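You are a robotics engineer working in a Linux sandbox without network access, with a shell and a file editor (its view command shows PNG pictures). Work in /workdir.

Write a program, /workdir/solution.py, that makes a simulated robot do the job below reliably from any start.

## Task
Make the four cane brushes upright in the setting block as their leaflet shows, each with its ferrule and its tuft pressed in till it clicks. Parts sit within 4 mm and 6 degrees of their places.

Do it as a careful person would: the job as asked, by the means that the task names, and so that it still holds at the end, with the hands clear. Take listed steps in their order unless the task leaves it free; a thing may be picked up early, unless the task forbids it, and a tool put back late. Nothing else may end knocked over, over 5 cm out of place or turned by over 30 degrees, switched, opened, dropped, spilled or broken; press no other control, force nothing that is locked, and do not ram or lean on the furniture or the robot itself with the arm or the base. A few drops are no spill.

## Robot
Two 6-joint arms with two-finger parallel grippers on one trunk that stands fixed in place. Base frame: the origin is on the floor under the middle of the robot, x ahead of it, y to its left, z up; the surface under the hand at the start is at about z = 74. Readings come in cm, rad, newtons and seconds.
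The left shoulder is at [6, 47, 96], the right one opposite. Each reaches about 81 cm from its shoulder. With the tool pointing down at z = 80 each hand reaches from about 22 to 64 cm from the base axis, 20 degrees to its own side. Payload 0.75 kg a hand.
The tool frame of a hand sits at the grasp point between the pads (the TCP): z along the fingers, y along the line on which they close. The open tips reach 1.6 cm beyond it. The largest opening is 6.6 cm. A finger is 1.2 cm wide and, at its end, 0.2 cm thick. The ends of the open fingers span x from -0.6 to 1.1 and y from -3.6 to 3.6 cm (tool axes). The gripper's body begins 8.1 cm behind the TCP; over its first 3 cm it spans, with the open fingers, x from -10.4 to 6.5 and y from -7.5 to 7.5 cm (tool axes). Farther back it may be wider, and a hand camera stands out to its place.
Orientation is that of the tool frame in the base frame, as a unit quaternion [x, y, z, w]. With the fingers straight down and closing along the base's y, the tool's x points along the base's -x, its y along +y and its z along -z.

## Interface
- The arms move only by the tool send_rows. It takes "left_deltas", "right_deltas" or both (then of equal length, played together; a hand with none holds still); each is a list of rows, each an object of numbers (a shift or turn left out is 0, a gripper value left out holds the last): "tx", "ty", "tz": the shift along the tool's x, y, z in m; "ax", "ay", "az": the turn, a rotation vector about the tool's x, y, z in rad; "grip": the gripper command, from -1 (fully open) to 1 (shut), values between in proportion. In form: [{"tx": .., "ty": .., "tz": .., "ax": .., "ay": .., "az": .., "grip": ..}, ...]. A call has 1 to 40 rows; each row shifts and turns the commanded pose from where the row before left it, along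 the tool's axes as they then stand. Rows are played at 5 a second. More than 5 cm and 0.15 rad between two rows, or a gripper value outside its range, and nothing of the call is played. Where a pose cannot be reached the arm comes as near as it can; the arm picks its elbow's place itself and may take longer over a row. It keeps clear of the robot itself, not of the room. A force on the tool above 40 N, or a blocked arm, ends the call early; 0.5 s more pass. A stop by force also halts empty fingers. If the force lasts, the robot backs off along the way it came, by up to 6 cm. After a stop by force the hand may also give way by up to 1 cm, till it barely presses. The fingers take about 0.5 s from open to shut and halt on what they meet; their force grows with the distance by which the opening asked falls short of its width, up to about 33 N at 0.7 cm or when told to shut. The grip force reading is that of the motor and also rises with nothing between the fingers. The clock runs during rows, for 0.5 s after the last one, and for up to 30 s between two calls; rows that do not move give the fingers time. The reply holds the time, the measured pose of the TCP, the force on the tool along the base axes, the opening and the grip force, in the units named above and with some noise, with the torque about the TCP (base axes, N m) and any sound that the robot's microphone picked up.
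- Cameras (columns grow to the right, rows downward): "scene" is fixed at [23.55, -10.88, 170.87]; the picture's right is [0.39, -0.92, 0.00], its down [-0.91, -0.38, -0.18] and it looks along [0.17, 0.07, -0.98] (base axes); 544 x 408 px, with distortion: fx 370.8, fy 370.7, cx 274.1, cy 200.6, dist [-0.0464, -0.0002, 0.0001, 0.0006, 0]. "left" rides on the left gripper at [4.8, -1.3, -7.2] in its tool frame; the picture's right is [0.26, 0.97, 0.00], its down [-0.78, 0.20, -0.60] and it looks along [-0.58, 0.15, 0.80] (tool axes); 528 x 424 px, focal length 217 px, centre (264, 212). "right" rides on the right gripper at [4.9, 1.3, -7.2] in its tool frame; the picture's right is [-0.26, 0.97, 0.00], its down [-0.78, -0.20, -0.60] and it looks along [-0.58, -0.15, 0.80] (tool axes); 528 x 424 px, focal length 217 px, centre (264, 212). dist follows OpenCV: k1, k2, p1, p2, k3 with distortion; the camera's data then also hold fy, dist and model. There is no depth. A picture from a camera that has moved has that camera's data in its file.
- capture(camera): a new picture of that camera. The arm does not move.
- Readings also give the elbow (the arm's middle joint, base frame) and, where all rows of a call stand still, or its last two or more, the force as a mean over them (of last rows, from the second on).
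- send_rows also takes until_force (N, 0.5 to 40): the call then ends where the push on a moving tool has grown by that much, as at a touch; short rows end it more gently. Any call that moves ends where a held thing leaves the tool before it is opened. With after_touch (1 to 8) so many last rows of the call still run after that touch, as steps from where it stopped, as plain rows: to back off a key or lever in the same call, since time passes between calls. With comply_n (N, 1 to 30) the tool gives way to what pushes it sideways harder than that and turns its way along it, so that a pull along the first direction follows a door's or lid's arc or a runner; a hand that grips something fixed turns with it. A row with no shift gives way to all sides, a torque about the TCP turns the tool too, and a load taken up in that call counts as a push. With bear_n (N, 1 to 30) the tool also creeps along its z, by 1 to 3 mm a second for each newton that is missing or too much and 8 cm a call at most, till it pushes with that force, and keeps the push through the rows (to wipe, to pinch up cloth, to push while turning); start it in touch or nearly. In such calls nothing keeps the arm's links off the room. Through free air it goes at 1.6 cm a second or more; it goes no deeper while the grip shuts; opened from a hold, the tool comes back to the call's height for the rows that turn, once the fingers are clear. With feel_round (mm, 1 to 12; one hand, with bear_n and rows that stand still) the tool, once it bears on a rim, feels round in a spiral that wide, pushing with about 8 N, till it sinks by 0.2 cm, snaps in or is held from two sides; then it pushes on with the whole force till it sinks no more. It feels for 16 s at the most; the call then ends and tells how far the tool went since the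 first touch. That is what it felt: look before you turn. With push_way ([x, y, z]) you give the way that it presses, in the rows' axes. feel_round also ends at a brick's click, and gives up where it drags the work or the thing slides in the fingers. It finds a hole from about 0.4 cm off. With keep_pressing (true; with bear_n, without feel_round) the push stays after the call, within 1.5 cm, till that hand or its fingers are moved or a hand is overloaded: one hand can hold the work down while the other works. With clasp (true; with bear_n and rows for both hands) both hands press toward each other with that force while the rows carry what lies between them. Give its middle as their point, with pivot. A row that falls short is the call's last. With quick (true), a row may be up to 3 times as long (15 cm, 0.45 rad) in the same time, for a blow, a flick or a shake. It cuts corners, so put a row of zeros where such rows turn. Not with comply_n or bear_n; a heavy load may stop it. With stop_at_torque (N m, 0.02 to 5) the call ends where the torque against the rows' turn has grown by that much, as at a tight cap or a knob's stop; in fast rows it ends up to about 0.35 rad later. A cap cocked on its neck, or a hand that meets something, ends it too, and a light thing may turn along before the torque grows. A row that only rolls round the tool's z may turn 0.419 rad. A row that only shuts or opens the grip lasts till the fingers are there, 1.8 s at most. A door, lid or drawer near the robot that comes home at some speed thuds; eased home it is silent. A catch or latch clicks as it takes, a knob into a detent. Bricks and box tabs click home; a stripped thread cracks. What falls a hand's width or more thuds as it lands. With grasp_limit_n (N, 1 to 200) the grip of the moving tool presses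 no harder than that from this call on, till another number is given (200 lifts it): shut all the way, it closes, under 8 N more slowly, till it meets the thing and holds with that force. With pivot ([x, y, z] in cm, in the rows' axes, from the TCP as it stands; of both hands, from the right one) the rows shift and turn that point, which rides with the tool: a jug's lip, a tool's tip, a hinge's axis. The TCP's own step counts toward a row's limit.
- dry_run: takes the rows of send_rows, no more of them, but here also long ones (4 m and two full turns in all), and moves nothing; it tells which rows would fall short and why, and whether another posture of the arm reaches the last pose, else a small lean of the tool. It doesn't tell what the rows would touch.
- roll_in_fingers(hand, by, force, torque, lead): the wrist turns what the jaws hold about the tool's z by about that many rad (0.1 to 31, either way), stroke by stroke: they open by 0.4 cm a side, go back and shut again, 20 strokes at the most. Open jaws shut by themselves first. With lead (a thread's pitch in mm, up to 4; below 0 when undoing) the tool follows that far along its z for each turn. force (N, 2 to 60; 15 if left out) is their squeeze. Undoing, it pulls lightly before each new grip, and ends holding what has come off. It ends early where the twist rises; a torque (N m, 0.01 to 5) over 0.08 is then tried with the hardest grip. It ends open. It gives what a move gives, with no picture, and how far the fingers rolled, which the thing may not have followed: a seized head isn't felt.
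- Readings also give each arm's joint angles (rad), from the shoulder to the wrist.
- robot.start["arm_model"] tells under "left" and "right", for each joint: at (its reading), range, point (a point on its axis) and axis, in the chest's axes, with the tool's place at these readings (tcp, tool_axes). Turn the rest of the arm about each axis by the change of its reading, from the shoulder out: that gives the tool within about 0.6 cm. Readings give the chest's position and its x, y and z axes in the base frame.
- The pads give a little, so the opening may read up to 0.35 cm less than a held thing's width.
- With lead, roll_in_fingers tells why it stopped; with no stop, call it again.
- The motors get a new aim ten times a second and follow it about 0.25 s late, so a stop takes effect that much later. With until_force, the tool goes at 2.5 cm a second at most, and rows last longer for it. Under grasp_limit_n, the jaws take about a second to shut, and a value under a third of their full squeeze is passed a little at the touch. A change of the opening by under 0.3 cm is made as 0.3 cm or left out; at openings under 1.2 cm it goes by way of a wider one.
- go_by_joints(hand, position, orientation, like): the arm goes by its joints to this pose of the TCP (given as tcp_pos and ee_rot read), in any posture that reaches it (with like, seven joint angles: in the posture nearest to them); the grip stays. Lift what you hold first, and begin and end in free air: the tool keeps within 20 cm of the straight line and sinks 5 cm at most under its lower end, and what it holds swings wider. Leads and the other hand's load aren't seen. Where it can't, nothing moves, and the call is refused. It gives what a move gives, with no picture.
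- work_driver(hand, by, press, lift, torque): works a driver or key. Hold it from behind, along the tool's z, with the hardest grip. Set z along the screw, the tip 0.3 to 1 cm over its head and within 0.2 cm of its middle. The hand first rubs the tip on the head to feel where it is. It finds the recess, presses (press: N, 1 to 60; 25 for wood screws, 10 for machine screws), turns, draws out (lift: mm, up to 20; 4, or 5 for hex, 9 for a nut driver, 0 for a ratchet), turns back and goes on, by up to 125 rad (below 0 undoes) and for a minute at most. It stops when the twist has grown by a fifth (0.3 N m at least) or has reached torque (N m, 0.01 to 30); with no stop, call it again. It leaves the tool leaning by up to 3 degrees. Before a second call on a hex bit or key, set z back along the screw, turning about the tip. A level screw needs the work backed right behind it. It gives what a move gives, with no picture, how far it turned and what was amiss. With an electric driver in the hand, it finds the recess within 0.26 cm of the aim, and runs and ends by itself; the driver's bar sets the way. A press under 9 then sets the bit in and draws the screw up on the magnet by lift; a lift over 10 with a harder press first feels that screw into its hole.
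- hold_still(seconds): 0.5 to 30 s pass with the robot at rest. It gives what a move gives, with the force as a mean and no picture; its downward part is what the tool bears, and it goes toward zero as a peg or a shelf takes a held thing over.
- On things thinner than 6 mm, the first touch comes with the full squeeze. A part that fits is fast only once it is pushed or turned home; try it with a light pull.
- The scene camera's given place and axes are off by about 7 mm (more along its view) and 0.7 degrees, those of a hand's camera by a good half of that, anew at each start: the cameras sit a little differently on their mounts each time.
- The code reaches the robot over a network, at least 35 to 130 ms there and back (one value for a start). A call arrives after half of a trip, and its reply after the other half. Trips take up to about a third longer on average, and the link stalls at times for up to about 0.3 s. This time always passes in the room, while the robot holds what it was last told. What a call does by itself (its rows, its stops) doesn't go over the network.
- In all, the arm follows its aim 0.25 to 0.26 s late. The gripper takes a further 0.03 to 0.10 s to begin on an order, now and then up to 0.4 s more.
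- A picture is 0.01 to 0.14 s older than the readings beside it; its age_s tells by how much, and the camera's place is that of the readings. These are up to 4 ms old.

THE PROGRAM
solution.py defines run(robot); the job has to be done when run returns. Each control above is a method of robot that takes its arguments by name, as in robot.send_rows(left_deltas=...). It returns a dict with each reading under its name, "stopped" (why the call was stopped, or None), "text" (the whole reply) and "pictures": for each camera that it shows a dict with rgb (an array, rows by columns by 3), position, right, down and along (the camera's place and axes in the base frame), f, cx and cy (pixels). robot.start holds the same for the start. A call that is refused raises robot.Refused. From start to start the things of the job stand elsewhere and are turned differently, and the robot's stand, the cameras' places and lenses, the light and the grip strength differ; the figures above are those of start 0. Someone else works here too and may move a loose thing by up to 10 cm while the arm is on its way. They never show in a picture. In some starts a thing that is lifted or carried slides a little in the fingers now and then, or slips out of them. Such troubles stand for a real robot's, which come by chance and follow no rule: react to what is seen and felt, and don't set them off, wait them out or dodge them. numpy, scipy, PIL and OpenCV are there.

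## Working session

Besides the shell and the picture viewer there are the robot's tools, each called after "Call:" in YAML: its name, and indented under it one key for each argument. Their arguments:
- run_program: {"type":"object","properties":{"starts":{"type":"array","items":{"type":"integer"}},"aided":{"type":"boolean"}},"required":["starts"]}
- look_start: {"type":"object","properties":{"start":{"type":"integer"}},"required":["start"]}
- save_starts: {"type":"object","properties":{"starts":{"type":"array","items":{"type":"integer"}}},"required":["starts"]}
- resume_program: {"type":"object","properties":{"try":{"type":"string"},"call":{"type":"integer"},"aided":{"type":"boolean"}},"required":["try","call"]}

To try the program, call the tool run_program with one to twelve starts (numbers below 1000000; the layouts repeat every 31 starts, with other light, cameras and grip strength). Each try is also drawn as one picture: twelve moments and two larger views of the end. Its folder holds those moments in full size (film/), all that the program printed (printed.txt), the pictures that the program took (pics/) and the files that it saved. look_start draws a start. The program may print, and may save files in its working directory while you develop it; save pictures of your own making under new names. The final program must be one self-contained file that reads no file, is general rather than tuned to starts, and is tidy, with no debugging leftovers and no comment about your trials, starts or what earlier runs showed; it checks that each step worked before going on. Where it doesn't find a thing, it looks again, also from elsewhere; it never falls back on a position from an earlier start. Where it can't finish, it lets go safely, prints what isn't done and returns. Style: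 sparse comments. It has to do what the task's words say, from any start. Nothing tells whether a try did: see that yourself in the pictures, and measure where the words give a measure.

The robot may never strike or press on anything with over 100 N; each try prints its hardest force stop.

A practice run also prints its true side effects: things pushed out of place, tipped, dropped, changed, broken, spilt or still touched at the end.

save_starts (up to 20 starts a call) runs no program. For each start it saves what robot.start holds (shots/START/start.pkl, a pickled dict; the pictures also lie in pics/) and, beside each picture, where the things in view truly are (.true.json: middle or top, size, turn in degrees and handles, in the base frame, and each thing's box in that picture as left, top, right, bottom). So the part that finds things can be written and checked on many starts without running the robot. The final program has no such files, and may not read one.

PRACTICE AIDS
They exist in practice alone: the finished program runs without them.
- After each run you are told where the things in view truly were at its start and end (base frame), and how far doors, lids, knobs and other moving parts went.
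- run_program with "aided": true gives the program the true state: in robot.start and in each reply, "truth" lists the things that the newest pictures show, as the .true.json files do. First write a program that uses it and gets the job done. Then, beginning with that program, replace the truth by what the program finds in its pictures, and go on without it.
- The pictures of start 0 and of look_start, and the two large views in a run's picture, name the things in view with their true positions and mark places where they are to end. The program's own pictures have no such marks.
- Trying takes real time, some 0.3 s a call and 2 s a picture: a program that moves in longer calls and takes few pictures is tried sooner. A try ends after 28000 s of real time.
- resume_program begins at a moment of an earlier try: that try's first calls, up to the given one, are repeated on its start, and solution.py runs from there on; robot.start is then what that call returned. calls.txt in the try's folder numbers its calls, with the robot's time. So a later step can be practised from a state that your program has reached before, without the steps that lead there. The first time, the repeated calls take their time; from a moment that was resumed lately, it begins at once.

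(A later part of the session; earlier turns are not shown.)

```bash
cd /workdir && ls && wc -l src/*.py dev/*.py && cat src/a_geom.py src/b_vision.py
```

```text
dev
pics
runs
shots
solution.py
src
start0
v
   85 src/a_geom.py
  238 src/b_vision.py
  224 src/c_arm.py
   43 dev/base0.py
   35 dev/blk.py
   38 dev/blk2.py
   15 dev/cal.py
   26 dev/cal2.py
   65 dev/core1.py
   40 dev/dbg.py
   80 dev/exp1.py
   26 dev/fing.py
   49 dev/fing2.py
   19 dev/geo.py
   28 dev/kin.py
   10 dev/leaf.py
   19 dev/mont.py
   21 dev/rect.py
   17 dev/show.py
  107 dev/vis0.py
 1185 total
import itertools

import cv2
import numpy as np
from scipy.spatial.transform import Rotation

# Lengths are in cm. Poses are 4 x 4 matrices. A part's axis points from its foot to its top.
UP = np.array([0.0, 0.0, 1.0])
TABLE = 74.0
BLOCK_TOP = TABLE + 2.8
HOLES = (9.0, 3.0, -3.0, -9.0)


class Trouble(Exception):
    """A step did not work out."""


def unit(v):
    v = np.asarray(v, float)
    return v / (np.linalg.norm(v, axis=-1, keepdims=True) + 1e-12)


def norm(v):
    return float(np.linalg.norm(v))


def rot(v):
    return cv2.Rodrigues(np.asarray(v, float))[0]


def rotvec(R):
    return Rotation.from_matrix(R[:3, :3]).as_rotvec()


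def pose(R=None, p=(0, 0, 0)):
    T = np.eye(4)
    if R is not None:
        T[:3, :3] = R
    T[:3, 3] = p
    return T


def inv(T):
    return pose(T[:3, :3].T, -T[:3, :3].T @ T[:3, 3])


def carry(T, points):
    return np.asarray(points, float) @ T[:3, :3].T + T[:3, 3]


def shifted(T, d):
    return pose(T[:3, :3], T[:3, 3] + d)


def heading(yaw):
    return np.array([np.cos(np.radians(yaw)), np.sin(np.radians(yaw)), 0.0])


def bearing(v):
    return float(np.degrees(np.arctan2(v[1], v[0])))


def pointing(yaw, pitch):
    """Tool axes with level jaws, the fingers tipped by pitch from straight down toward yaw."""
    return rot(UP * np.radians(yaw)) @ rot([0, -np.radians(pitch), 0]) @ np.diag([-1.0, 1.0, -1.0])


def turn_onto(a, b):
    n = np.cross(a, b)
    return rot(unit(n) * np.arctan2(norm(n), a @ b))


def upright(foot, axis=UP):
    return pose(turn_onto(UP, unit(axis)), foot)


def lean(T):
    return float(np.degrees(np.arccos(np.clip(T[2, 2], -1, 1))))


def placing(R, point, at):
    """The tool pose with axes R that has this point of the tool at the given place."""
    return pose(R, at - R @ point)


# ---------------------------------------------------------------- outlines

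def line(a, b, n):
    a, b = np.asarray(a, float), np.asarray(b, float)
    return a + ((np.arange(n) + 0.5) / n)[:, None] * (b - a), np.tile(unit(b - a), (n, 1))


def loop(corners, counts):
    return [line(corners[i], corners[(i + 1) % 4], counts[i % 2]) for i in range(4)]


def joined(pieces):
    return np.vstack([p for p, _ in pieces]), np.vstack([t for _, t in pieces])


def level_box(x0, x1, y0, y1, z, counts):
    return loop([(x0, y1, z), (x0, y0, z), (x1, y0, z), (x1, y1, z)], counts)


def block_outline(eye=None):
    pieces = level_box(-3.2, 3.2, -13, 13, 0, (40, 12))
    t = np.arange(16) * np.pi / 8
    spokes = np.c_[np.cos(t), np.sin(t), 0 * t]
    for y in HOLES:
        pieces.append((spokes * 0.865 + [0, y, 0], np.cross(UP, spokes)))
        pieces += level_box(-2.81, -1.59, y - 1.21, y + 1.21, 0.03, (6, 4))
    pieces += loop([(-3.23, 5.5, -0.62), (-3.23, -5.5, -0.62), (-3.23, -5.5, -2.17), (-3.23, 5.5, -2.17)], (14, 3))
    pieces.append(line((-3.2, 13, -2.78), (-3.2, -13, -2.78), 16))
    return joined(pieces)


FINGER_EDGE = np.array([(-1.96, 0.523, -3.77), (-0.07, 0.011, 1.56), (0.92, 0.059, 1.68), (1.49, 1.406, -1.27)])


def finger_corners(gap):
    return [(FINGER_EDGE + [0, gap / 2, 0]) * [1, side, 1] for side in (1, -1)]


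def finger_outline(gap):
    return joined([line(c[i], c[i + 1], n) for c in finger_corners(gap) for i, n in enumerate((30, 5, 24))])


def turned(*elements):
    """The outline of a round part as a function of the eye's place in the part's frame.

    Elements: ("side", s0, r0, s1, r1, n), or ("near" | "far" | "top" | "foot", s, r, n) for the arcs of
    a circle at height s; "top" and "foot" arcs count only where that face is in view.
    """
    def outline(eye, judge=None):
        judge = eye if judge is None else judge
        d = max(np.hypot(eye[0], eye[1]), 1e-3)
        e = np.array([eye[0], eye[1], 0]) / d
        f = np.array([-e[1], e[0], 0])
        pieces = []
        for kind, s, r, *rest in elements:
            n = rest[-1]
            if kind == "side":
                s1, r1 = rest[:2]
                w = np.arccos(np.clip((r + (r1 - r) / (s1 - s) * (eye[2] - s)) / d, -1, 1))
                for u in (e * np.cos(w) + f * np.sin(w), e * np.cos(w) - f * np.sin(w)):
                    pieces.append(line(UP * s + u * r, UP * s1 + u * r1, n))
                continue
            t = (np.arange(n)[:, None] + 0.5) / n * 2 - 1
            w = np.arccos(min(r / d, 1))
            slope = (judge[2] - s) / max(np.hypot(judge[0], judge[1]), 1e-3)
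            if kind == "near":
                t = t * w * 0.9
            elif kind == "far" and slope > 0.12:
                t = np.pi + t * (np.pi - w) * 0.8
            elif kind == "top" and slope > 0.3 or kind == "foot" and slope < -0.3:
                t = t * np.pi
            else:
                continue
            pieces.append((UP * s + r * (e * np.cos(t) + f * np.sin(t)), f * np.cos(t) - e * np.sin(t)))
        return joined(pieces)
    return outline


CANE_OUTLINE = turned(
    ("near", 0.0, 0.66, 10), ("side", 0.3, 0.82, 2.7, 0.82, 14), ("near", 2.82, 0.92, 6),
    ("side", 3.0, 0.95, 7.6, 0.95, 10), ("near", 7.82, 0.9, 6), ("side", 7.95, 0.82, 8.35, 0.82, 2),
    ("near", 8.42, 0.82, 8), ("side", 8.7, 0.7, 9.9, 0.7, 8), ("near", 10.2, 0.6, 8), ("far", 10.2, 0.6, 8))
FERRULE_OUTLINE = turned(
    ("near", 0.0, 0.95, 12), ("side", 0.1, 0.95, 1.7, 0.95, 8), ("near", 1.8, 0.95, 8), ("far", 1.8, 0.95, 12),
    ("top", 1.8, 0.75, 16))
TUFT_OUTLINE = turned(
    ("near", 1.4, 0.68, 10), ("side", 1.5, 0.7, 3.0, 0.7, 10), ("near", 3.1, 0.68, 5),
    ("side", 3.3, 0.62, 7.5, 1.3, 12))


# ---------------------------------------------------------------- pictures

def camera_pose(picture):
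    axes = np.array([picture["right"], picture["down"], picture["along"]], float).T
    return pose(Rotation.from_matrix(axes).as_matrix(), picture["position"])


def sample(image, uv):
    uv = np.asarray(uv, np.float32)
    flat = uv.reshape(-1, 2)
    rows = np.pad(flat, ((0, -len(flat) % 512), (0, 0))).reshape(-1, 512, 2)
    out = cv2.remap(image, rows, None, cv2.INTER_LINEAR)
    return out.reshape(-1, *image.shape[2:])[:len(flat)].reshape(uv.shape[:-1] + image.shape[2:])


class View:
    """A picture with the pose T of its camera in the room."""

    def __init__(self, picture, T=None):
        self.T = camera_pose(picture) if T is None else T
        self.f = np.array([picture["f"], picture.get("fy", picture["f"])], np.float32)
        self.centre = np.array([picture["cx"], picture["cy"]], np.float32)
        self.k1 = float(picture["dist"][0]) if "dist" in picture else 0.0
        self.image = cv2.GaussianBlur(np.asarray(picture["rgb"], np.float32), (0, 0), 0.6)
        self.free = np.pad(np.ones(np.subtract(self.image.shape[:2], 8), np.float32), 4)
        self.fields = {}

    def pixels(self, points):
        """Points in the camera's frame to pixels."""
        xy = points[..., :2] / np.maximum(points[..., 2:], 0.5)
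        if self.k1:
            xy = xy * (1 + self.k1 * np.minimum((xy * xy).sum(-1, keepdims=True), 2))
        return self.centre + self.f * xy

    def project(self, points):
        return self.pixels(carry(inv(self.T), points))

    def hide_fingers(self, mount, gap):
        for corners in finger_corners(gap):
            uv = self.pixels(carry(inv(mount), corners))
            far = [uv[2] + 600 * unit(uv[3] - uv[2]), uv[1] + 600 * unit(uv[0] - uv[1])]
            cv2.fillPoly(self.free, [np.int32(np.round([uv[1], uv[2], *far]))], 0)
        self.free = cv2.erode(self.free, np.ones((3, 3), np.uint8))

    def field(self, blur):
        """Edge directions as doubled angles, with their contrast levelled."""
        if not self.fields:
            g = np.log(self.image + 12)
            gx, gy = cv2.Sobel(g, -1, 1, 0) / 8, cv2.Sobel(g, -1, 0, 1) / 8
            a, b, c = (gx * gx).sum(2), (gy * gy).sum(2), (gx * gy).sum(2)
            level = a + b + 0.002 + 0.5 * cv2.GaussianBlur(a + b, (0, 0), 2.5)
            clear = cv2.erode(self.free, np.ones((3, 3), np.uint8))
            self.fields[0] = np.dstack([a - b, 2 * c]) * (clear / level)[..., None]
        if blur not in self.fields:
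            self.fields[blur] = cv2.GaussianBlur(self.fields[0], (0, 0), blur) * np.float32(np.hypot(1, blur / 1.2))
        return self.fields[blur]

    def match(self, points, tangents, blur):
        uv = self.pixels(points)
        d = self.pixels(points + 0.02 * tangents) - uv
        F = sample(self.field(blur), uv)
        dx, dy = d[..., 0], d[..., 1]
        agree = (F[..., 0] * (dy * dy - dx * dx) - 2 * F[..., 1] * dx * dy) / (dx * dx + dy * dy + 1e-12)
        return np.clip(agree, -0.3, 0.9).mean(-1)

    def edges(self, uv, normals, reach):
        """How far the nearest strong edge lies along each normal, and the trust in it."""
        t = np.arange(-reach - 1, reach + 1.01, 0.5)
        profile = sample(self.image, uv[:, None] + normals[:, None] * t[:, None])
        g = np.linalg.norm(profile[:, 2:] - profile[:, :-2], axis=2)
        t = t[1:-1]
        peak = np.zeros_like(g)
        peak[:, 1:-1] = (g[:, 1:-1] >= g[:, :-2]) & (g[:, 1:-1] > g[:, 2:])
        i = np.clip((g * peak * np.exp(-0.5 * (t / reach) ** 2)).argmax(1), 1, len(t) - 2)
        k = np.arange(len(i))
        a, b, c = g[k, i - 1], g[k, i], g[k, i + 1]
        offset = t[i] + 0.25 * np.clip((a - c) / np.minimum(a - 2 * b + c, -1e-6), -1, 1)
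        seen = sample(self.free, uv + normals * offset[:, None]) > 0.99
        return offset, seen * peak[k, i] * np.clip((b - 2.5) / 6, 0, 1)


def anneal(score, size, count=2400, coarse=6.0):
    """Random search, coarse to fine, for the best of parameters that are known to within 1."""
    rng = np.random.default_rng(0)
    X = rng.normal(size=(count, size))
    X[0] = 0
    for blur, step in ((1, 0.3), (1, 0.2), (0.5, 0.12), (0.5, 0.08), (0.25, 0.04), (0.25, 0.02), (0.25, 0)):
        value = score(X, max(1.0, blur * coarse)) - 0.002 * (X * X).sum(1)
        best = X[np.argsort(-value)[:30]]
        X = np.vstack([best, best[rng.integers(30, size=count // 3)] + step * rng.normal(size=(count // 3, size))])
    return best[0]


class Fit:
    """The pose of an outline in a view, near a guess.

    spread holds the guess's uncertainty as turns (rad) and shifts along the axes of the frame about.
    Gives T, support (the share of the visible outline that lies on edges), count and information.
    """

    def __init__(self, view, outline, guess, spread, about=None, search=None, reaches=(5, 3, 2, 2)):
        about = guess if about is None else about
        spread = np.asarray(spread, float)
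        to_camera, local = inv(view.T) @ about, inv(about) @ guess
        eye = inv(to_camera @ local)[:3, 3]

        def trace(x):
            x = x * spread
            T = to_camera @ pose(rot(x[:3]), x[3:]) @ local
            points, tangents = outline(inv(T)[:3, 3], eye) if callable(outline) else outline
            return carry(T, points), tangents @ T[:3, :3].T

        x = np.zeros(6)
        if search:
            points, tangents = trace(x)
            back = inv(to_camera)
            keep = slice(None, None, 1 + len(points) // 160)
            points, tangents = carry(back, points[keep]), tangents[keep] @ back[:3, :3].T

            def score(X, blur):
                X = X * spread
                Q = (to_camera[:3, :3] @ Rotation.from_rotvec(X[:, :3]).as_matrix()).transpose(0, 2, 1)
                at = points @ Q + carry(to_camera, X[:, 3:])[:, None]
                return view.match(at.astype(np.float32), (tangents @ Q).astype(np.float32), blur)
            x = anneal(score, 6, coarse=search)
        for reach in reaches:
            points, tangents = trace(x)
            uv = view.pixels(points)
            normals = unit(view.pixels(points + 1e-3 * tangents) - uv)[:, ::-1] * [1, -1]
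            offset, trust = view.edges(uv, normals, reach)
            J = np.array([((view.pixels(trace(x + d)[0]) - uv) * normals).sum(1) for d in 1e-3 * np.eye(6)]).T / 1e-3
            step = np.zeros(6)
            for _ in range(8):
                miss = offset - J @ step
                weight = trust / (1 + (miss / (0.35 * reach)) ** 2) ** 2
                H = J.T @ (J * weight[:, None])
                step = np.linalg.solve(H + np.eye(6), J.T @ (weight * offset) - x)
            x = x + step
        self.uv, self.weight = uv, weight
        self.x = x * spread
        self.T = about @ pose(rot(self.x[:3]), self.x[3:]) @ local
        self.count = float(weight.sum())
        self.visible = float((sample(view.free, uv) > 0.99).sum())
        self.support = self.count / max(self.visible, 1)
        self.information = H / np.outer(spread, spread)
        self.error = np.sqrt(np.diag(np.linalg.inv(H + np.eye(6)))) * spread
```

```bash
cd /workdir && cat src/c_arm.py dev/exp1.py dev/dbg.py
```

```text
# ---------------------------------------------------------------- arms

JOINTS = [0, 1, 3, 4, 5, 6]
ROW_KEYS = ("tx", "ty", "tz", "ax", "ay", "az")
WIDEST = 6.6
# Joint offsets, sag of three joints, turn and shift of the tool, shift of the arm's foot.
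ERROR_SPREAD = np.array([0.02, 0.012, 0.012, 0.04, 0.04, 0.04, 0.006, 0.008, 0.008,
                         0.006, 0.006, 0.006, 0.1, 0.1, 0.1, 1.2, 1.2, 0.15])


class Arm:
    """One arm, commanded in joint space, with a fitted model of where its fingers truly are."""

    def __init__(self, robot, side):
        self.robot, self.side = robot, side
        start = robot.start
        model = start["arm_model"][side]
        chest = np.array(start["chest position"], float)
        self.zero = np.array(model["at"])[JOINTS]
        self.pivots = np.array(model["point"])[JOINTS] + chest
        self.axes = unit(np.array(model["axis"])[JOINTS])
        self.limits = np.array(model["range"])[JOINTS]
        self.tool = pose(Rotation.from_matrix(np.array(model["tool_axes"]).T).as_matrix(), model["tcp"] + chest)
        self.errors = np.zeros(len(ERROR_SPREAD))
        self.sightings = []
        self.read(start)
        self.command = self.q.copy()
        self.grip = 1 - 2 * min(self.gap / WIDEST, 1)
        self.given_mount = inv(self.chain(self.q)[0]) @ camera_pose(start["pictures"][side])
        self.mount = self.given_mount
        self.held = None

    def chain(self, q):
        """The tool's pose by the readings, and its Jacobian (shifts, then turns)."""
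        R, t, pivots, axes = np.eye(3), np.zeros(3), np.empty((6, 3)), np.empty((6, 3))
        for i in range(6):
            pivots[i], axes[i] = R @ self.pivots[i] + t, R @ self.axes[i]
            R = R @ rot(self.axes[i] * (q[i] - self.zero[i]))
            t = pivots[i] - R @ self.pivots[i]
        T = pose(R, t) @ self.tool
        return T, np.vstack([np.cross(axes, T[:3, 3] - pivots).T, axes.T])

    def true(self, q, errors=None):
        e = self.errors if errors is None else errors
        bent = q + e[:6]
        bent[[1, 2, 4]] += e[6:9] * self.chain(q)[1][2, [1, 2, 4]] / [50, 40, 20]
        T, J = self.chain(bent)
        return shifted(T @ pose(rot(e[9:12]), e[12:15]), e[15:18]), J

    @property
    def T(self):
        return self.true(self.q)[0]

    def radial(self, point):
        return bearing(np.asarray(point, float) - self.pivots[0])

    def solve(self, T, seed=None):
        """Joint readings that put the fingers at T, or None."""
        q = np.array(self.q if seed is None else seed)
        for _ in range(40):
            at, J = self.true(q)
            miss = np.r_[T[:3, 3] - at[:3, 3], 20 * rotvec(T @ inv(at))]
            if norm(miss) < 0.005:
                return q if q[2] > 0.33 else None
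            J[3:] *= 20
            step = J.T @ np.linalg.solve(J @ J.T + (0.01 + 0.02 * min(miss @ miss, 100)) * np.eye(6), miss)
            q = np.clip(q + step * min(1, 0.5 / np.abs(step).max()), *(self.limits + [0.06, -0.06]).T)
        return None

    def posture(self, T):
        """Joint readings for T with the elbow up and the forearm little rolled, or None."""
        wrist = carry(T, [0, 0, -20])
        if norm(wrist - self.pivots[1]) > 62.5:
            return None
        return self.solve(T, [np.radians(abs(self.radial(wrist))), 0.5, 1.4, 0, 0.9, 0])

    def refine(self, T, weights):
        at, J = self.chain(self.q)
        miss = np.r_[T[:3, 3] - at[:3, 3], rotvec(T @ inv(at))]
        W = np.repeat(weights, 3) ** -2.0
        self.q = self.q + np.linalg.solve(J.T @ (J * W[:, None]) + np.eye(6) / 0.001 ** 2, J.T @ (W * miss))

    def read(self, reply):
        self.reply = reply
        self.q = np.array(reply[self.side + "_joint angles"], float)[JOINTS]
        self.gap = reply[self.side + "_finger_gap"]
        R = Rotation.from_quat(reply[self.side + "_ee_rot"]).as_matrix()
        self.refine(pose(R, reply[self.side + "_tcp_pos"]), (0.005, 0.001))

    def look(self):
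        picture = self.robot.capture(camera=self.side)["pictures"][self.side]
        self.refine(camera_pose(picture) @ inv(self.given_mount), (0.005, 0.0003))
        view = View(picture, self.T @ self.mount)
        view.hide_fingers(self.mount, self.gap)
        return view

    def calibrate_mount(self):
        """Finds how the camera sits, from the fingers in its picture."""
        picture = self.robot.capture(camera=self.side)["pictures"][self.side]
        fit = Fit(View(picture, self.given_mount), finger_outline(self.gap), np.eye(4),
                  [0.003] * 3 + [0.45, 0.3, 0.45], about=self.given_mount, search=8)
        if fit.support > 0.6:
            self.mount = inv(fit.T) @ self.given_mount
        return fit.support > 0.6

    def learn(self, seen, landmark, information):
        """Refits the error model to one more sighting of a landmark; seen is its pose in the camera."""
        noise = np.linalg.inv(information + 1e-6 * np.eye(6)) + np.diag([0.0012] * 3 + [0.015] * 3) ** 2
        self.sightings = self.sightings[-23:] + [
            (self.q.copy(), seen, landmark, np.linalg.cholesky(np.linalg.inv(noise)).T)]

        def misses(x):
            out = []
            for q, seen, landmark, scale in self.sightings:
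                D = inv(landmark) @ self.true(q, x * ERROR_SPREAD)[0] @ self.mount @ seen
                out.append(scale @ np.r_[cv2.Rodrigues(D[:3, :3])[0].ravel(), D[:3, 3]])
            return np.array(out)
        x = self.errors / ERROR_SPREAD
        miss = misses(x)
        J = np.stack([(misses(x + d) - miss) / 1e-3 for d in 1e-3 * np.eye(len(x))], -1)
        step, weight = np.zeros(len(x)), np.ones(len(miss))
        for _ in range(4):
            H = np.einsum("k,kia,kib->ab", weight, J, J) + np.eye(len(x))
            step = -np.linalg.solve(H, np.einsum("k,kia,ki->a", weight, J, miss) + x)
            weight = 1 / (1 + ((miss + J @ step) ** 2).sum(1) / 20)
        self.errors = (x + step) * ERROR_SPREAD

    # ---- motion

    def anchor(self, T):
        """Goes to T by the robot's own planner, after which the commanded pose is known."""
        q = self.posture(T)
        T = self.chain(q)[0]
        self.read(self.robot.go_by_joints(
            hand=self.side, position=T[:3, 3].tolist(), like=np.insert(q, 2, 0).tolist(),
            orientation=Rotation.from_matrix(T[:3, :3]).as_quat().tolist()))
        self.command = q

    def play(self, commands, speed=1.0, rest=0, **options):
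        rows, last = [], self.command
        at = self.chain(last)[0]
        for command in commands:
            J = self.chain((last + command) / 2)[1] @ (command - last)
            parts = max(norm(J[:3]) / 3, norm(J[3:]) / 0.11, np.abs(command - last).max() / 0.12) / speed
            for share in np.linspace(0, 1, int(parts) + 2)[1:]:
                to = self.chain(last + (command - last) * share)[0]
                step = inv(at) @ to
                rows.append(dict(zip(ROW_KEYS, np.r_[step[:3, 3] / 100, rotvec(step)].tolist()), grip=self.grip))
                at = to
            last = command
        rows += [{"grip": self.grip}] * rest
        self.command, heard = np.array(last), ""
        for i in range(0, len(rows), 40):
            reply = self.robot.send_rows(**{self.side + "_deltas": rows[i:i + 40]}, **options)
            self.read(reply)
            heard += reply["text"]
            if reply["stopped"]:
                self.command = self.q.copy()
                raise Trouble(f"the {self.side} arm was stopped: {reply['stopped']}")
        return heard

    def friction_band(self, q):
        """How far the command leads each joint when it begins to move down or up its range."""
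        load = abs(self.chain(q)[1][2, 1]) / 65
        low = np.array([-4, -32 * load, -18, -3, -4, -4]) / 1000
        high = np.array([4, -4 * load, 2, 3, 4, 4]) / 1000
        return low, high

    def lead(self, lag, way, q, least=0.0008):
        low, high = self.friction_band(q)
        return np.where(way > least, np.maximum(lag, high), np.where(way < -least, np.minimum(lag, low), lag))

    def follow(self, path, speed=1.0, rest=0):
        """Plays joint readings to pass through, leading each joint by its friction."""
        low, high = self.friction_band(self.q)
        lag = np.clip(self.command - self.q, low - 0.008, high + 0.008)
        commands, last = [], self.q
        for q in path:
            lag = self.lead(lag, q - last, q)
            if not commands:
                commands.append(last + lag)
            commands.append(q + lag)
            last = q
        return self.play(commands, speed, rest)

    def settle(self, T, within=0.1, point=(0, 0, 0), tries=6, height=None, angle=0.015):
        """Works the tool's point up to its place at T in small steps; tells whether it got there."""
        height = 2 * within if height is None else height
        aim = carry(T, point)
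        for attempt in range(tries + 1):
            at, J = self.true(self.q)
            miss, turn = aim - carry(at, point), rotvec(T @ inv(at))
            if norm(miss[:2]) < within and abs(miss[2]) < height and norm(turn) < angle:
                return True
            if attempt == tries:
                return False
            J[:3] += np.cross(J[3:].T, carry(at, point) - at[:3, 3]).T
            W = np.array([within, within, height, angle, angle, angle]) ** -2.0
            effort = np.array([0.002, 0.004, 0.004, 0.02, 0.02, 0.02]) ** -2.0 / (1 + norm(miss / 0.15) ** 2) / 4
            way = np.linalg.solve(J.T @ (J * W[:, None]) + np.diag(effort), J.T @ (W * np.r_[miss, turn]))
            self.play([self.q + way + self.lead(self.command - self.q, way, self.q)], rest=1)

    def straight(self, T, speed=1.0, within=None, **fine):
        at, path = self.T, [self.q]
        turn, shift = rotvec(inv(at) @ T), T[:3, 3] - at[:3, 3]
        for share in np.linspace(0, 1, int(max(norm(shift) / 2.5, norm(turn) / 0.1) / speed) + 2)[1:]:
            path.append(self.solve(pose(at[:3, :3] @ rot(turn * share), at[:3, 3] + shift * share), path[-1]))
            if path[-1] is None:
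                raise Trouble(f"out of the {self.side} arm's reach")
        self.follow(path[1:], speed)
        return within is None or self.settle(T, within, **fine)

    def swing(self, T, within=None, seed=None):
        q = self.posture(T) if seed is None else self.solve(T, seed)
        if q is None:
            raise Trouble(f"out of the {self.side} arm's reach")
        self.follow([q])
        return within is None or self.settle(T, within)

    def jaws(self, gap, force=None):
        self.grip = float(np.clip(1 - 2 * gap / WIDEST, -1, 1))
        return self.play([], rest=3, **({"grasp_limit_n": force} if force else {}))


PINCH=np.array([0.35,0,0.7])
def truth_pose(t,length):
    c=np.array(t['centre'],float)
    a=heading(t['yaw']+90) if t['tilt']>45 else UP
    return upright(c-a*length/2,a)
BLOCK=block_outline()
def sight(arm,B,view=None,wide=False):
    view=view or arm.look()
    if wide:
        f=Fit(view,BLOCK,B,[.05]*3+[1.0]*3,about=view.T,search=6,reaches=(6,4,3,2,2)); g=f.T
    else:
        g=Fit(view,BLOCK,B,[.012]*3+[.25]*3,about=view.T,search=3).T
    f=Fit(view,BLOCK,g,[.05]*3+[1.0]*3,reaches=(2,2))
    d=inv(B)@f.T
    dbg('block',arm.side,'sup %.2f n %d'%(f.support,f.count),np.degrees(rotvec(d)),d[:3,3])
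    if f.support>0.5 and f.count>40:
        arm.learn(inv(view.T)@f.T,B,f.information); view.T=arm.T@arm.mount
    return view
def setup(robot):
    L=Arm(robot,'left'); R=Arm(robot,'right')
    L.anchor(pose(pointing(0,0),[35,35,100])); R.anchor(pose(pointing(0,0),[35,-35,100]))
    robot.capture(camera='scene'); T0=list(DBG['truth'])
    B=pose(None,[60.7,-8.5,BLOCK_TOP])
    for a in (L,R): dbg(a.calibrate_mount(),(inv(a.given_mount)@a.mount)[:3,3])
    for k,(p,dy,th) in enumerate([((52,-14,93),0,30),((58,-12,88),0,40),((42,-8,97),-30,15),((52,-26,96),45,15)]):
        R.swing(pose(pointing(R.radial(p)+dy,th),p)); R.play([],rest=2); sight(R,B,wide=k==0)
    R.swing(pose(pointing(30,30),[35,-30,100]))
    for k,(p,dy,th) in enumerate([((52,0,91),0,35),((46,14,86),-30,0)]):
        L.swing(pose(pointing(L.radial(p)+dy,th),p)); L.play([],rest=2); sight(L,B,wide=k==0)
    return L,R,B,T0
def fmt(T): return '%s ax %s'%(T[:3,3],np.degrees(np.arcsin(T[:3,2])))
def cane(L,R,B,T0,i,col,th):
    C=truth_pose([t for t in T0 if col in t['name'] and 'cane' in t['name']][0],10.2)
    L.jaws(3.6)
    def grasp(C):
        a=C[:3,2]
        for l in (0,8,16,24):
            Rt=rot(a*np.radians(l))@pointing(bearing(a),0)
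            G=placing(Rt,PINCH+[0,0,.25],carry(C,[0,0,3.7]))
            q=L.posture(shifted(G,UP*9))
            if q is not None and q[2]>0.55: dbg('lean',l); return G
    G=grasp(C); L.swing(shifted(G,UP*8)); L.straight(shifted(G,UP*5),within=0.3)
    v=L.look(); f=Fit(v,CANE_OUTLINE,C,[.01,.01,.04,.8,.8,.15],about=pose(None,carry(C,[0,0,5])),search=5); dbg('cane',f.support,f.x,f.error); C=f.T
    G=grasp(C); dbg(L.straight(shifted(G,UP*1.8),within=.1)); 
    v=L.look(); f=Fit(v,CANE_OUTLINE,C,[.01,.01,.02,.3,.3,.15],about=pose(None,carry(C,[0,0,5])),search=3); dbg('cane',f.support,f.x,f.error); C=f.T
    G=grasp(C); dbg(L.straight(G,speed=.5,within=.15),(inv(G)@L.T)[:3,3]); L.jaws(0); dbg('gap',L.gap,L.reply['left_gripper_force'])
    held=inv(L.T)@C
    L.straight(shifted(G,UP*10)); v=L.look(); dbg(tr(col))
    f=Fit(v,CANE_OUTLINE,L.T@held,[.02,.08,.03,.3,.1,.3],about=L.T@pose(None,PINCH),search=3); dbg('inhand',f.support,f.x,f.error); held=inv(L.T)@f.T
    H=np.array([44,2,91.]); yaw=L.radial(H)
    L.swing(pose(pointing(yaw,30),H+[-3,4,3]))
    q=L.q.copy(); q[4]=-.6; q[3]=q[5]=0
    L.swing(pose(pointing(yaw,90),H),seed=q,within=.3); dbg('L',L.q,L.command-L.q); v=L.look()
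    C=L.T@held
    def grasp2(C):
        Rt=turn_onto(UP,C[:3,2])@pointing(R.radial(H),th); return placing(Rt,PINCH,carry(C,[0,0,7.0]))
    G=grasp2(C); R.jaws(5); back=-heading(R.radial(H))
    R.swing(shifted(G,back*8)); R.straight(shifted(G,back*3.5),within=.3)
    v=R.look(); f=Fit(v,CANE_OUTLINE,C,[.04,.04,.01,.6,.6,.6],about=pose(None,carry(C,[0,0,5])),search=5); dbg('cane',f.support,f.x,f.error,tr(col),carry(f.T,[0,0,5.1])); C=f.T
    G=grasp2(C); dbg(R.straight(G,speed=.5,within=.1))
    v=R.look(); f=Fit(v,CANE_OUTLINE,C,[.03,.03,.01,.3,.3,.3],about=pose(None,carry(C,[0,0,5])),search=3); dbg('cane',f.support,f.x,f.error); C=f.T
    held=inv(R.T)@C
    R.jaws(0); dbg('gap',R.gap); L.jaws(4.0); L.straight(L.T@pose(None,[0,0,-7]))
    v=R.look(); f=Fit(v,CANE_OUTLINE,R.T@held,[.03,.08,.03,.3,.1,.3],about=R.T@pose(None,PINCH),search=3); dbg('inhand',f.support,f.x,f.error,tr(col),carry(f.T,[0,0,5.1]),lean(f.T)); held=inv(R.T)@f.T
    q=L.q.copy(); q[4]=.7; L.swing(pose(pointing(L.radial([40,20]+[0]),20),[40,20,96]),seed=q)
    hole=carry(B,[0,HOLES[i],0]); yaw=R.radial(hole)
    def over(h):
        Rt=pointing(yaw,th); Rt=turn_onto(Rt@held[:3,2],UP)@Rt; return placing(Rt,held[:3,3],hole+UP*h)
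    R.swing(over(10)); R.straight(over(2),within=.2); v=sight(R,B)
    f=Fit(v,CANE_OUTLINE,R.T@held,[.02,.04,.02,.15,.1,.15],about=R.T@pose(None,PINCH),search=2); dbg('inhand',f.support,f.x,f.error,tr(col),carry(f.T,[0,0,5.1]),lean(f.T)); held=inv(R.T)@f.T
    dbg(R.straight(over(.5),speed=.5,within=.03,point=held[:3,3],height=.15,angle=.012),fmt(R.T@held),hole); v=sight(R,B)
    f=Fit(v,CANE_OUTLINE,R.T@held,[.02,.04,.02,.15,.1,.15],about=R.T@pose(None,PINCH)); dbg('inhand',f.support,f.x,f.error,tr(col),carry(f.T,[0,0,5.1]),lean(f.T)); held=inv(R.T)@f.T
    dbg(R.settle(over(.4),within=.03,point=held[:3,3],height=.2,angle=.012),fmt(R.T@held))
    for h in (0,-.6,-1.2,-1.8,-2.4,-3,-3.6):
        q=R.solve(over(h)); R.play([q+R.lead(R.command-R.q,q-R.q,q)],rest=1); dbg(h,fmt(R.T@held),R.reply['right_ft_force'],((R.command-R.q)*1000).round(),tr(col))
    R.look(); R.play([R.q+np.mean(R.friction_band(R.q),0)]); R.jaws(3.5); R.look(); dbg(tr(col))
    R.straight(shifted(R.T,-heading(yaw)*3+UP*3)); R.straight(shifted(R.T,UP*6)); R.swing(pose(pointing(40,30),[40,-15,100]))
def run(robot):
    L,R,B,T0=setup(robot)
    cane(L,R,B,T0,0,'red',47)
import pickle, time
np.set_printoptions(precision=2,suppress=True,linewidth=200)
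_F=open('dbg.txt','w')
DBG={'n':0,'truth':None,'t':0,'fits':[],'calls':0}
def dbg(*a): print('%6.1f #%d'%(DBG['t'],DBG['calls']),*a,file=_F,flush=True)
def truth(name): return [t for t in (DBG['truth'] or []) if name in t['name']]
def tr(name): return [(t['name'][:8],t['centre'],t['yaw'],t['tilt']) for t in truth(name)]
class Tap:
    def __init__(s,r): s._r=r; s.start=r.start; s.Refused=r.Refused; DBG['truth']=r.start.get('truth'); s.log=[]
    def __getattr__(s,n):
        f=getattr(s._r,n)
        def g(**k):
            r=f(**k); DBG['calls']+=1
            if r.get('truth') is not None: DBG['truth']=r['truth']
            DBG['t']=r.get('time_s',DBG['t'])
            extra=[l for l in r['text'].split('\n') if not l.startswith(('time_s','left_','right_','chest','left joints','right joints','taken'))]
            if extra: dbg('TEXT',n,extra)
            s.log.append((n,k,{a:b for a,b in r.items() if a!='pictures'}))
            if n=='capture': DBG['pic']=r['pictures'][k['camera']]
            return r
        return g
_Fit=Fit
class Fit(_Fit):
    def __init__(s,view,outline,guess,spread,*a,**k):
        _Fit.__init__(s,view,outline,guess,spread,*a,**k)
        if not hasattr(view,'id'): view.id=DBG['calls']
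        DBG['fits'].append(dict(id=view.id,uv=s.uv,w=s.weight,T=s.T,VT=view.T.copy(),guess=guess,sup=s.support,x=s.x,err=s.error))
_look=Arm.look
VIEWS={}
def look(self):
    v=_look(self); v.id=DBG['calls']
    cv2.imwrite('v%04d.png'%v.id,np.asarray(DBG['pic']['rgb'])[...,::-1])
    VIEWS[v.id]=dict(side=self.side,T=v.T.copy(),mount=self.mount,gap=self.gap,q=self.q.copy(),truth=DBG['truth'],pic={a:b for a,b in DBG['pic'].items() if a!='rgb'})
    return v
Arm.look=look
_run=run
def run(robot):
    tap=Tap(robot)
    try: _run(tap)
    finally: pickle.dump(dict(views=VIEWS,fits=DBG['fits'],log=tap.log),open('dbg.pkl','wb'))
```

```bash
cd /workdir && cat runs/007_start1/dbg.txt | cut -c1-260; ls runs/007_start1; cat dev/show.py
```

```text
   3.0 #4 True [ 0.25 -0.31  0.5 ]
   3.0 #5 True [-0.1  -0.22 -0.26]
   7.3 #8 block right sup 0.83 n 244 [ 2.11  2.58 -3.08] [-0.4   0.09 -0.29]
   9.9 #11 block right sup 0.87 n 207 [-0.02  0.12  0.06] [-0.02  0.05  0.05]
  13.5 #14 block right sup 0.77 n 213 [0.16 0.29 0.01] [-0.02  0.17  0.03]
  18.2 #17 block right sup 0.76 n 225 [-0.01  0.1  -0.06] [-0.07 -0.17 -0.09]
  25.4 #21 block left sup 0.83 n 246 [-0.97  2.74  1.72] [-0.16  1.33 -0.45]
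  28.8 #24 block left sup 0.76 n 227 [-0.16  0.   -0.09] [-0.09  0.08  0.22]
  30.6 #25 lean 0
  35.9 #30 cane 0.6006721439972965 [-0.    0.   -0.    0.12 -0.31  0.21] [0.01 0.01 0.   0.01 0.02 0.05]
  35.9 #30 lean 0
  39.2 #33 True
  39.2 #34 cane 0.5978708728342914 [ 0.   -0.    0.    0.    0.01  0.06] [0.01 0.01 0.   0.01 0.02 0.04]
  39.2 #34 lean 0
  41.9 #36 True [-0.06  0.04 -0.15]
  43.2 #37 gap 1.74 31.9
  44.8 #39 [('red-boun', [54.0, 15.6, 85.0], 165.0, 91)]
  44.8 #39 inhand 0.6731438832794392 [-0.    0.01 -0.   -0.13  0.04 -0.1 ] [0.02 0.01 0.   0.02 0.01 0.04]
  52.6 #42 L [ 0.83  0.64  1.94  0.01 -0.99  0.03] [ 0.   -0.03 -0.01 -0.   -0.01 -0.  ]
  59.9 #49 cane 0.6351873123322017 [-0.02 -0.    0.    0.2  -0.41  0.42] [0.01 0.01 0.01 0.04 0.04 0.01] [('red-boun', [45.1, 1.3, 92.3], -65.0, 1)] [45.19  0.75 92.33]
  66.0 #54 True
  66.0 #55 cane 0.5198726035709847 [-0.   -0.    0.   -0.03 -0.09  0.15] [0.01 0.   0.01 0.02 0.02 0.01]
  67.8 #56 gap 1.78
  70.6 #59 inhand 0.594135641444347 [-0.01 -0.    0.01 -0.02  0.   -0.03] [0.02 0.01 0.02 0.03 0.01 0.03] [('red-boun', [45.0, 1.2, 92.5], -65.0, 1)] [45.06  0.6  92.53] 1.3479582122135552
  80.5 #65 block right sup 0.81 n 38 [-0.1   0.21 -0.15] [0.05 0.   0.05]
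  80.5 #65 inhand 0.5271697183216035 [ 0.   -0.01 -0.    0.01 -0.    0.  ] [0.01 0.01 0.01 0.03 0.01 0.03] [('red-boun', [60.5, 0.9, 83.8], -76.0, 0)] [60.53  0.38 83.8 ] 0.024472350233784856
  87.2 #71 True [60.68  0.48 77.34] ax [ 0.29 -0.   89.71] [60.7  0.5 76.8]
  87.2 #72 block right sup 0.76 n 48 [0.03 0.14 0.14] [ 0.1   0.03 -0.01]
  87.2 #72 inhand 0.5419317150095486 [ 0.    0.   -0.   -0.    0.01  0.  ] [0.01 0.01 0.01 0.03 0.01 0.03] [('red-boun', [60.6, 1.0, 82.4], -76.0, 0)] [60.61  0.43 82.37] 0.490517056657477
  93.8 #78 False [60.46  0.29 76.44] ax [ 0.57  0.8  89.02]
  94.7 #79 0 [60.54  0.33 76.48] ax [ 0.52  0.57 89.23] [4.6, 4.0, -0.5] [ -5. -41.   8.  10. -18. -10.] [('red-boun', [60.6, 0.9, 81.5], -75.0, 2)]
  95.8 #80 -0.6 [60.62  0.43 75.32] ax [ 0.38  0.16 89.59] [2.2, 2.7, 4.6] [ -4. -19.  10.   4. -13.  -5.] [('red-boun', [60.7, 0.9, 80.4], -74.0, 1)]
  96.8 #81 -1.2 [60.58  0.36 75.12] ax [ 0.28  0.34 89.56] [18.4, 15.1, -0.7] [  4. -41.   8.  -0. -13.   2.] [('red-boun', [60.6, 0.9, 80.2], -74.0, 1)]
  97.8 #82 -1.8 [60.69  0.48 74.63] ax [ 0.15  0.2  89.75] [-17.1, -14.1, 4.0] [  3. -14. -10.   7. -16.  -8.] [('red-boun', [60.7, 1.0, 79.7], -74.0, 1)]
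  98.8 #83 -2.4 [60.89  0.68 74.66] ax [-0.42 -0.32 89.47] [3.1, 1.0, 7.7] [  3.  -6.  10.   4. -13.  -3.] [('red-boun', [60.8, 1.1, 79.7], -72.0, 1)]
  99.7 #84 -3 [61.11  0.84 74.58] ax [-1.27 -0.97 88.4 ] [-4.5, -5.9, 8.3] [ 3.  4.  4. -1. 12.  4.] [('red-boun', [60.9, 1.1, 79.7], -69.0, 3)]
 100.7 #85 -3.6 [61.12  0.84 74.56] ax [-0.96 -0.63 88.85] [-13.0, -12.2, 12.7] [ 3. 17. -6.  6.  7.  4.] [('red-boun', [60.9, 1.2, 79.7], -69.0, 4)]
 103.0 #89 [('red-boun', [60.7, 1.0, 79.7], -69.0, 0)]
calls.txt
dbg.pkl
dbg.txt
film
film.png
pics
printed.txt
solution.py
v0008.png
v0011.png
v0014.png
v0017.png
v0021.png
v0024.png
v0030.png
v0034.png
v0039.png
v0043.png
v0049.png
v0055.png
v0059.png
v0065.png
v0072.png
v0086.png
v0089.png
import sys,pickle,cv2,numpy as np,argparse
a=argparse.ArgumentParser(); a.add_argument('run'); a.add_argument('ids',nargs='*',type=int); a.add_argument('-s',type=float,default=1); a.add_argument('-c',type=int,default=3); a.add_argument('-k',default=None); a.add_argument('-n',action='store_true'); a.add_argument('-g',type=float,default=0.8)
a=a.parse_args(); d='/workdir/runs/'+a.run; D=pickle.load(open(d+'/dbg.pkl','rb')); ims=[]
print(list(D['views'])) if not a.ids else None
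for i in a.ids or list(D['views'])[:12]:
    im=cv2.imread(d+'/v%04d.png'%i); im=(255*(im/255.)**a.g).astype(np.uint8); s=a.s
    im=cv2.resize(im,None,fx=s,fy=s,interpolation=cv2.INTER_CUBIC if s>1 else cv2.INTER_AREA)
    for f in D['fits']:
        if f['id']==i and not a.n:
            for u,w in zip(f['uv'],f['w']):
                if np.abs(u).max()<2000: cv2.circle(im,tuple(((u+.5)*s-.5).round().astype(int)),1 if s>1.2 else 0,(0,255,0) if w>.4 else (0,0,255),-1)
    if D['views'].get(i,{}).get('side','scene')!='scene': im=im[::-1,::-1].copy()
    if a.k: k=[int(int(x)*s) for x in a.k.split(',')]; im=im[k[1]:k[3],k[0]:k[2]].copy()
    cv2.putText(im,str(i),(3,14),0,0.5,(0,255,255),1); ims.append(im)
h=max(i.shape[0] for i in ims); w=max(i.shape[1] for i in ims); c=min(a.c,len(ims)); M=np.zeros((-(-len(ims)//c)*h,c*w,3),np.uint8)
for k,im in enumerate(ims): M[k//c*h:k//c*h+im.shape[0],k%c*w:k%c*w+im.shape[1]]=im
cv2.imwrite('/workdir/v/m.png',M)
```

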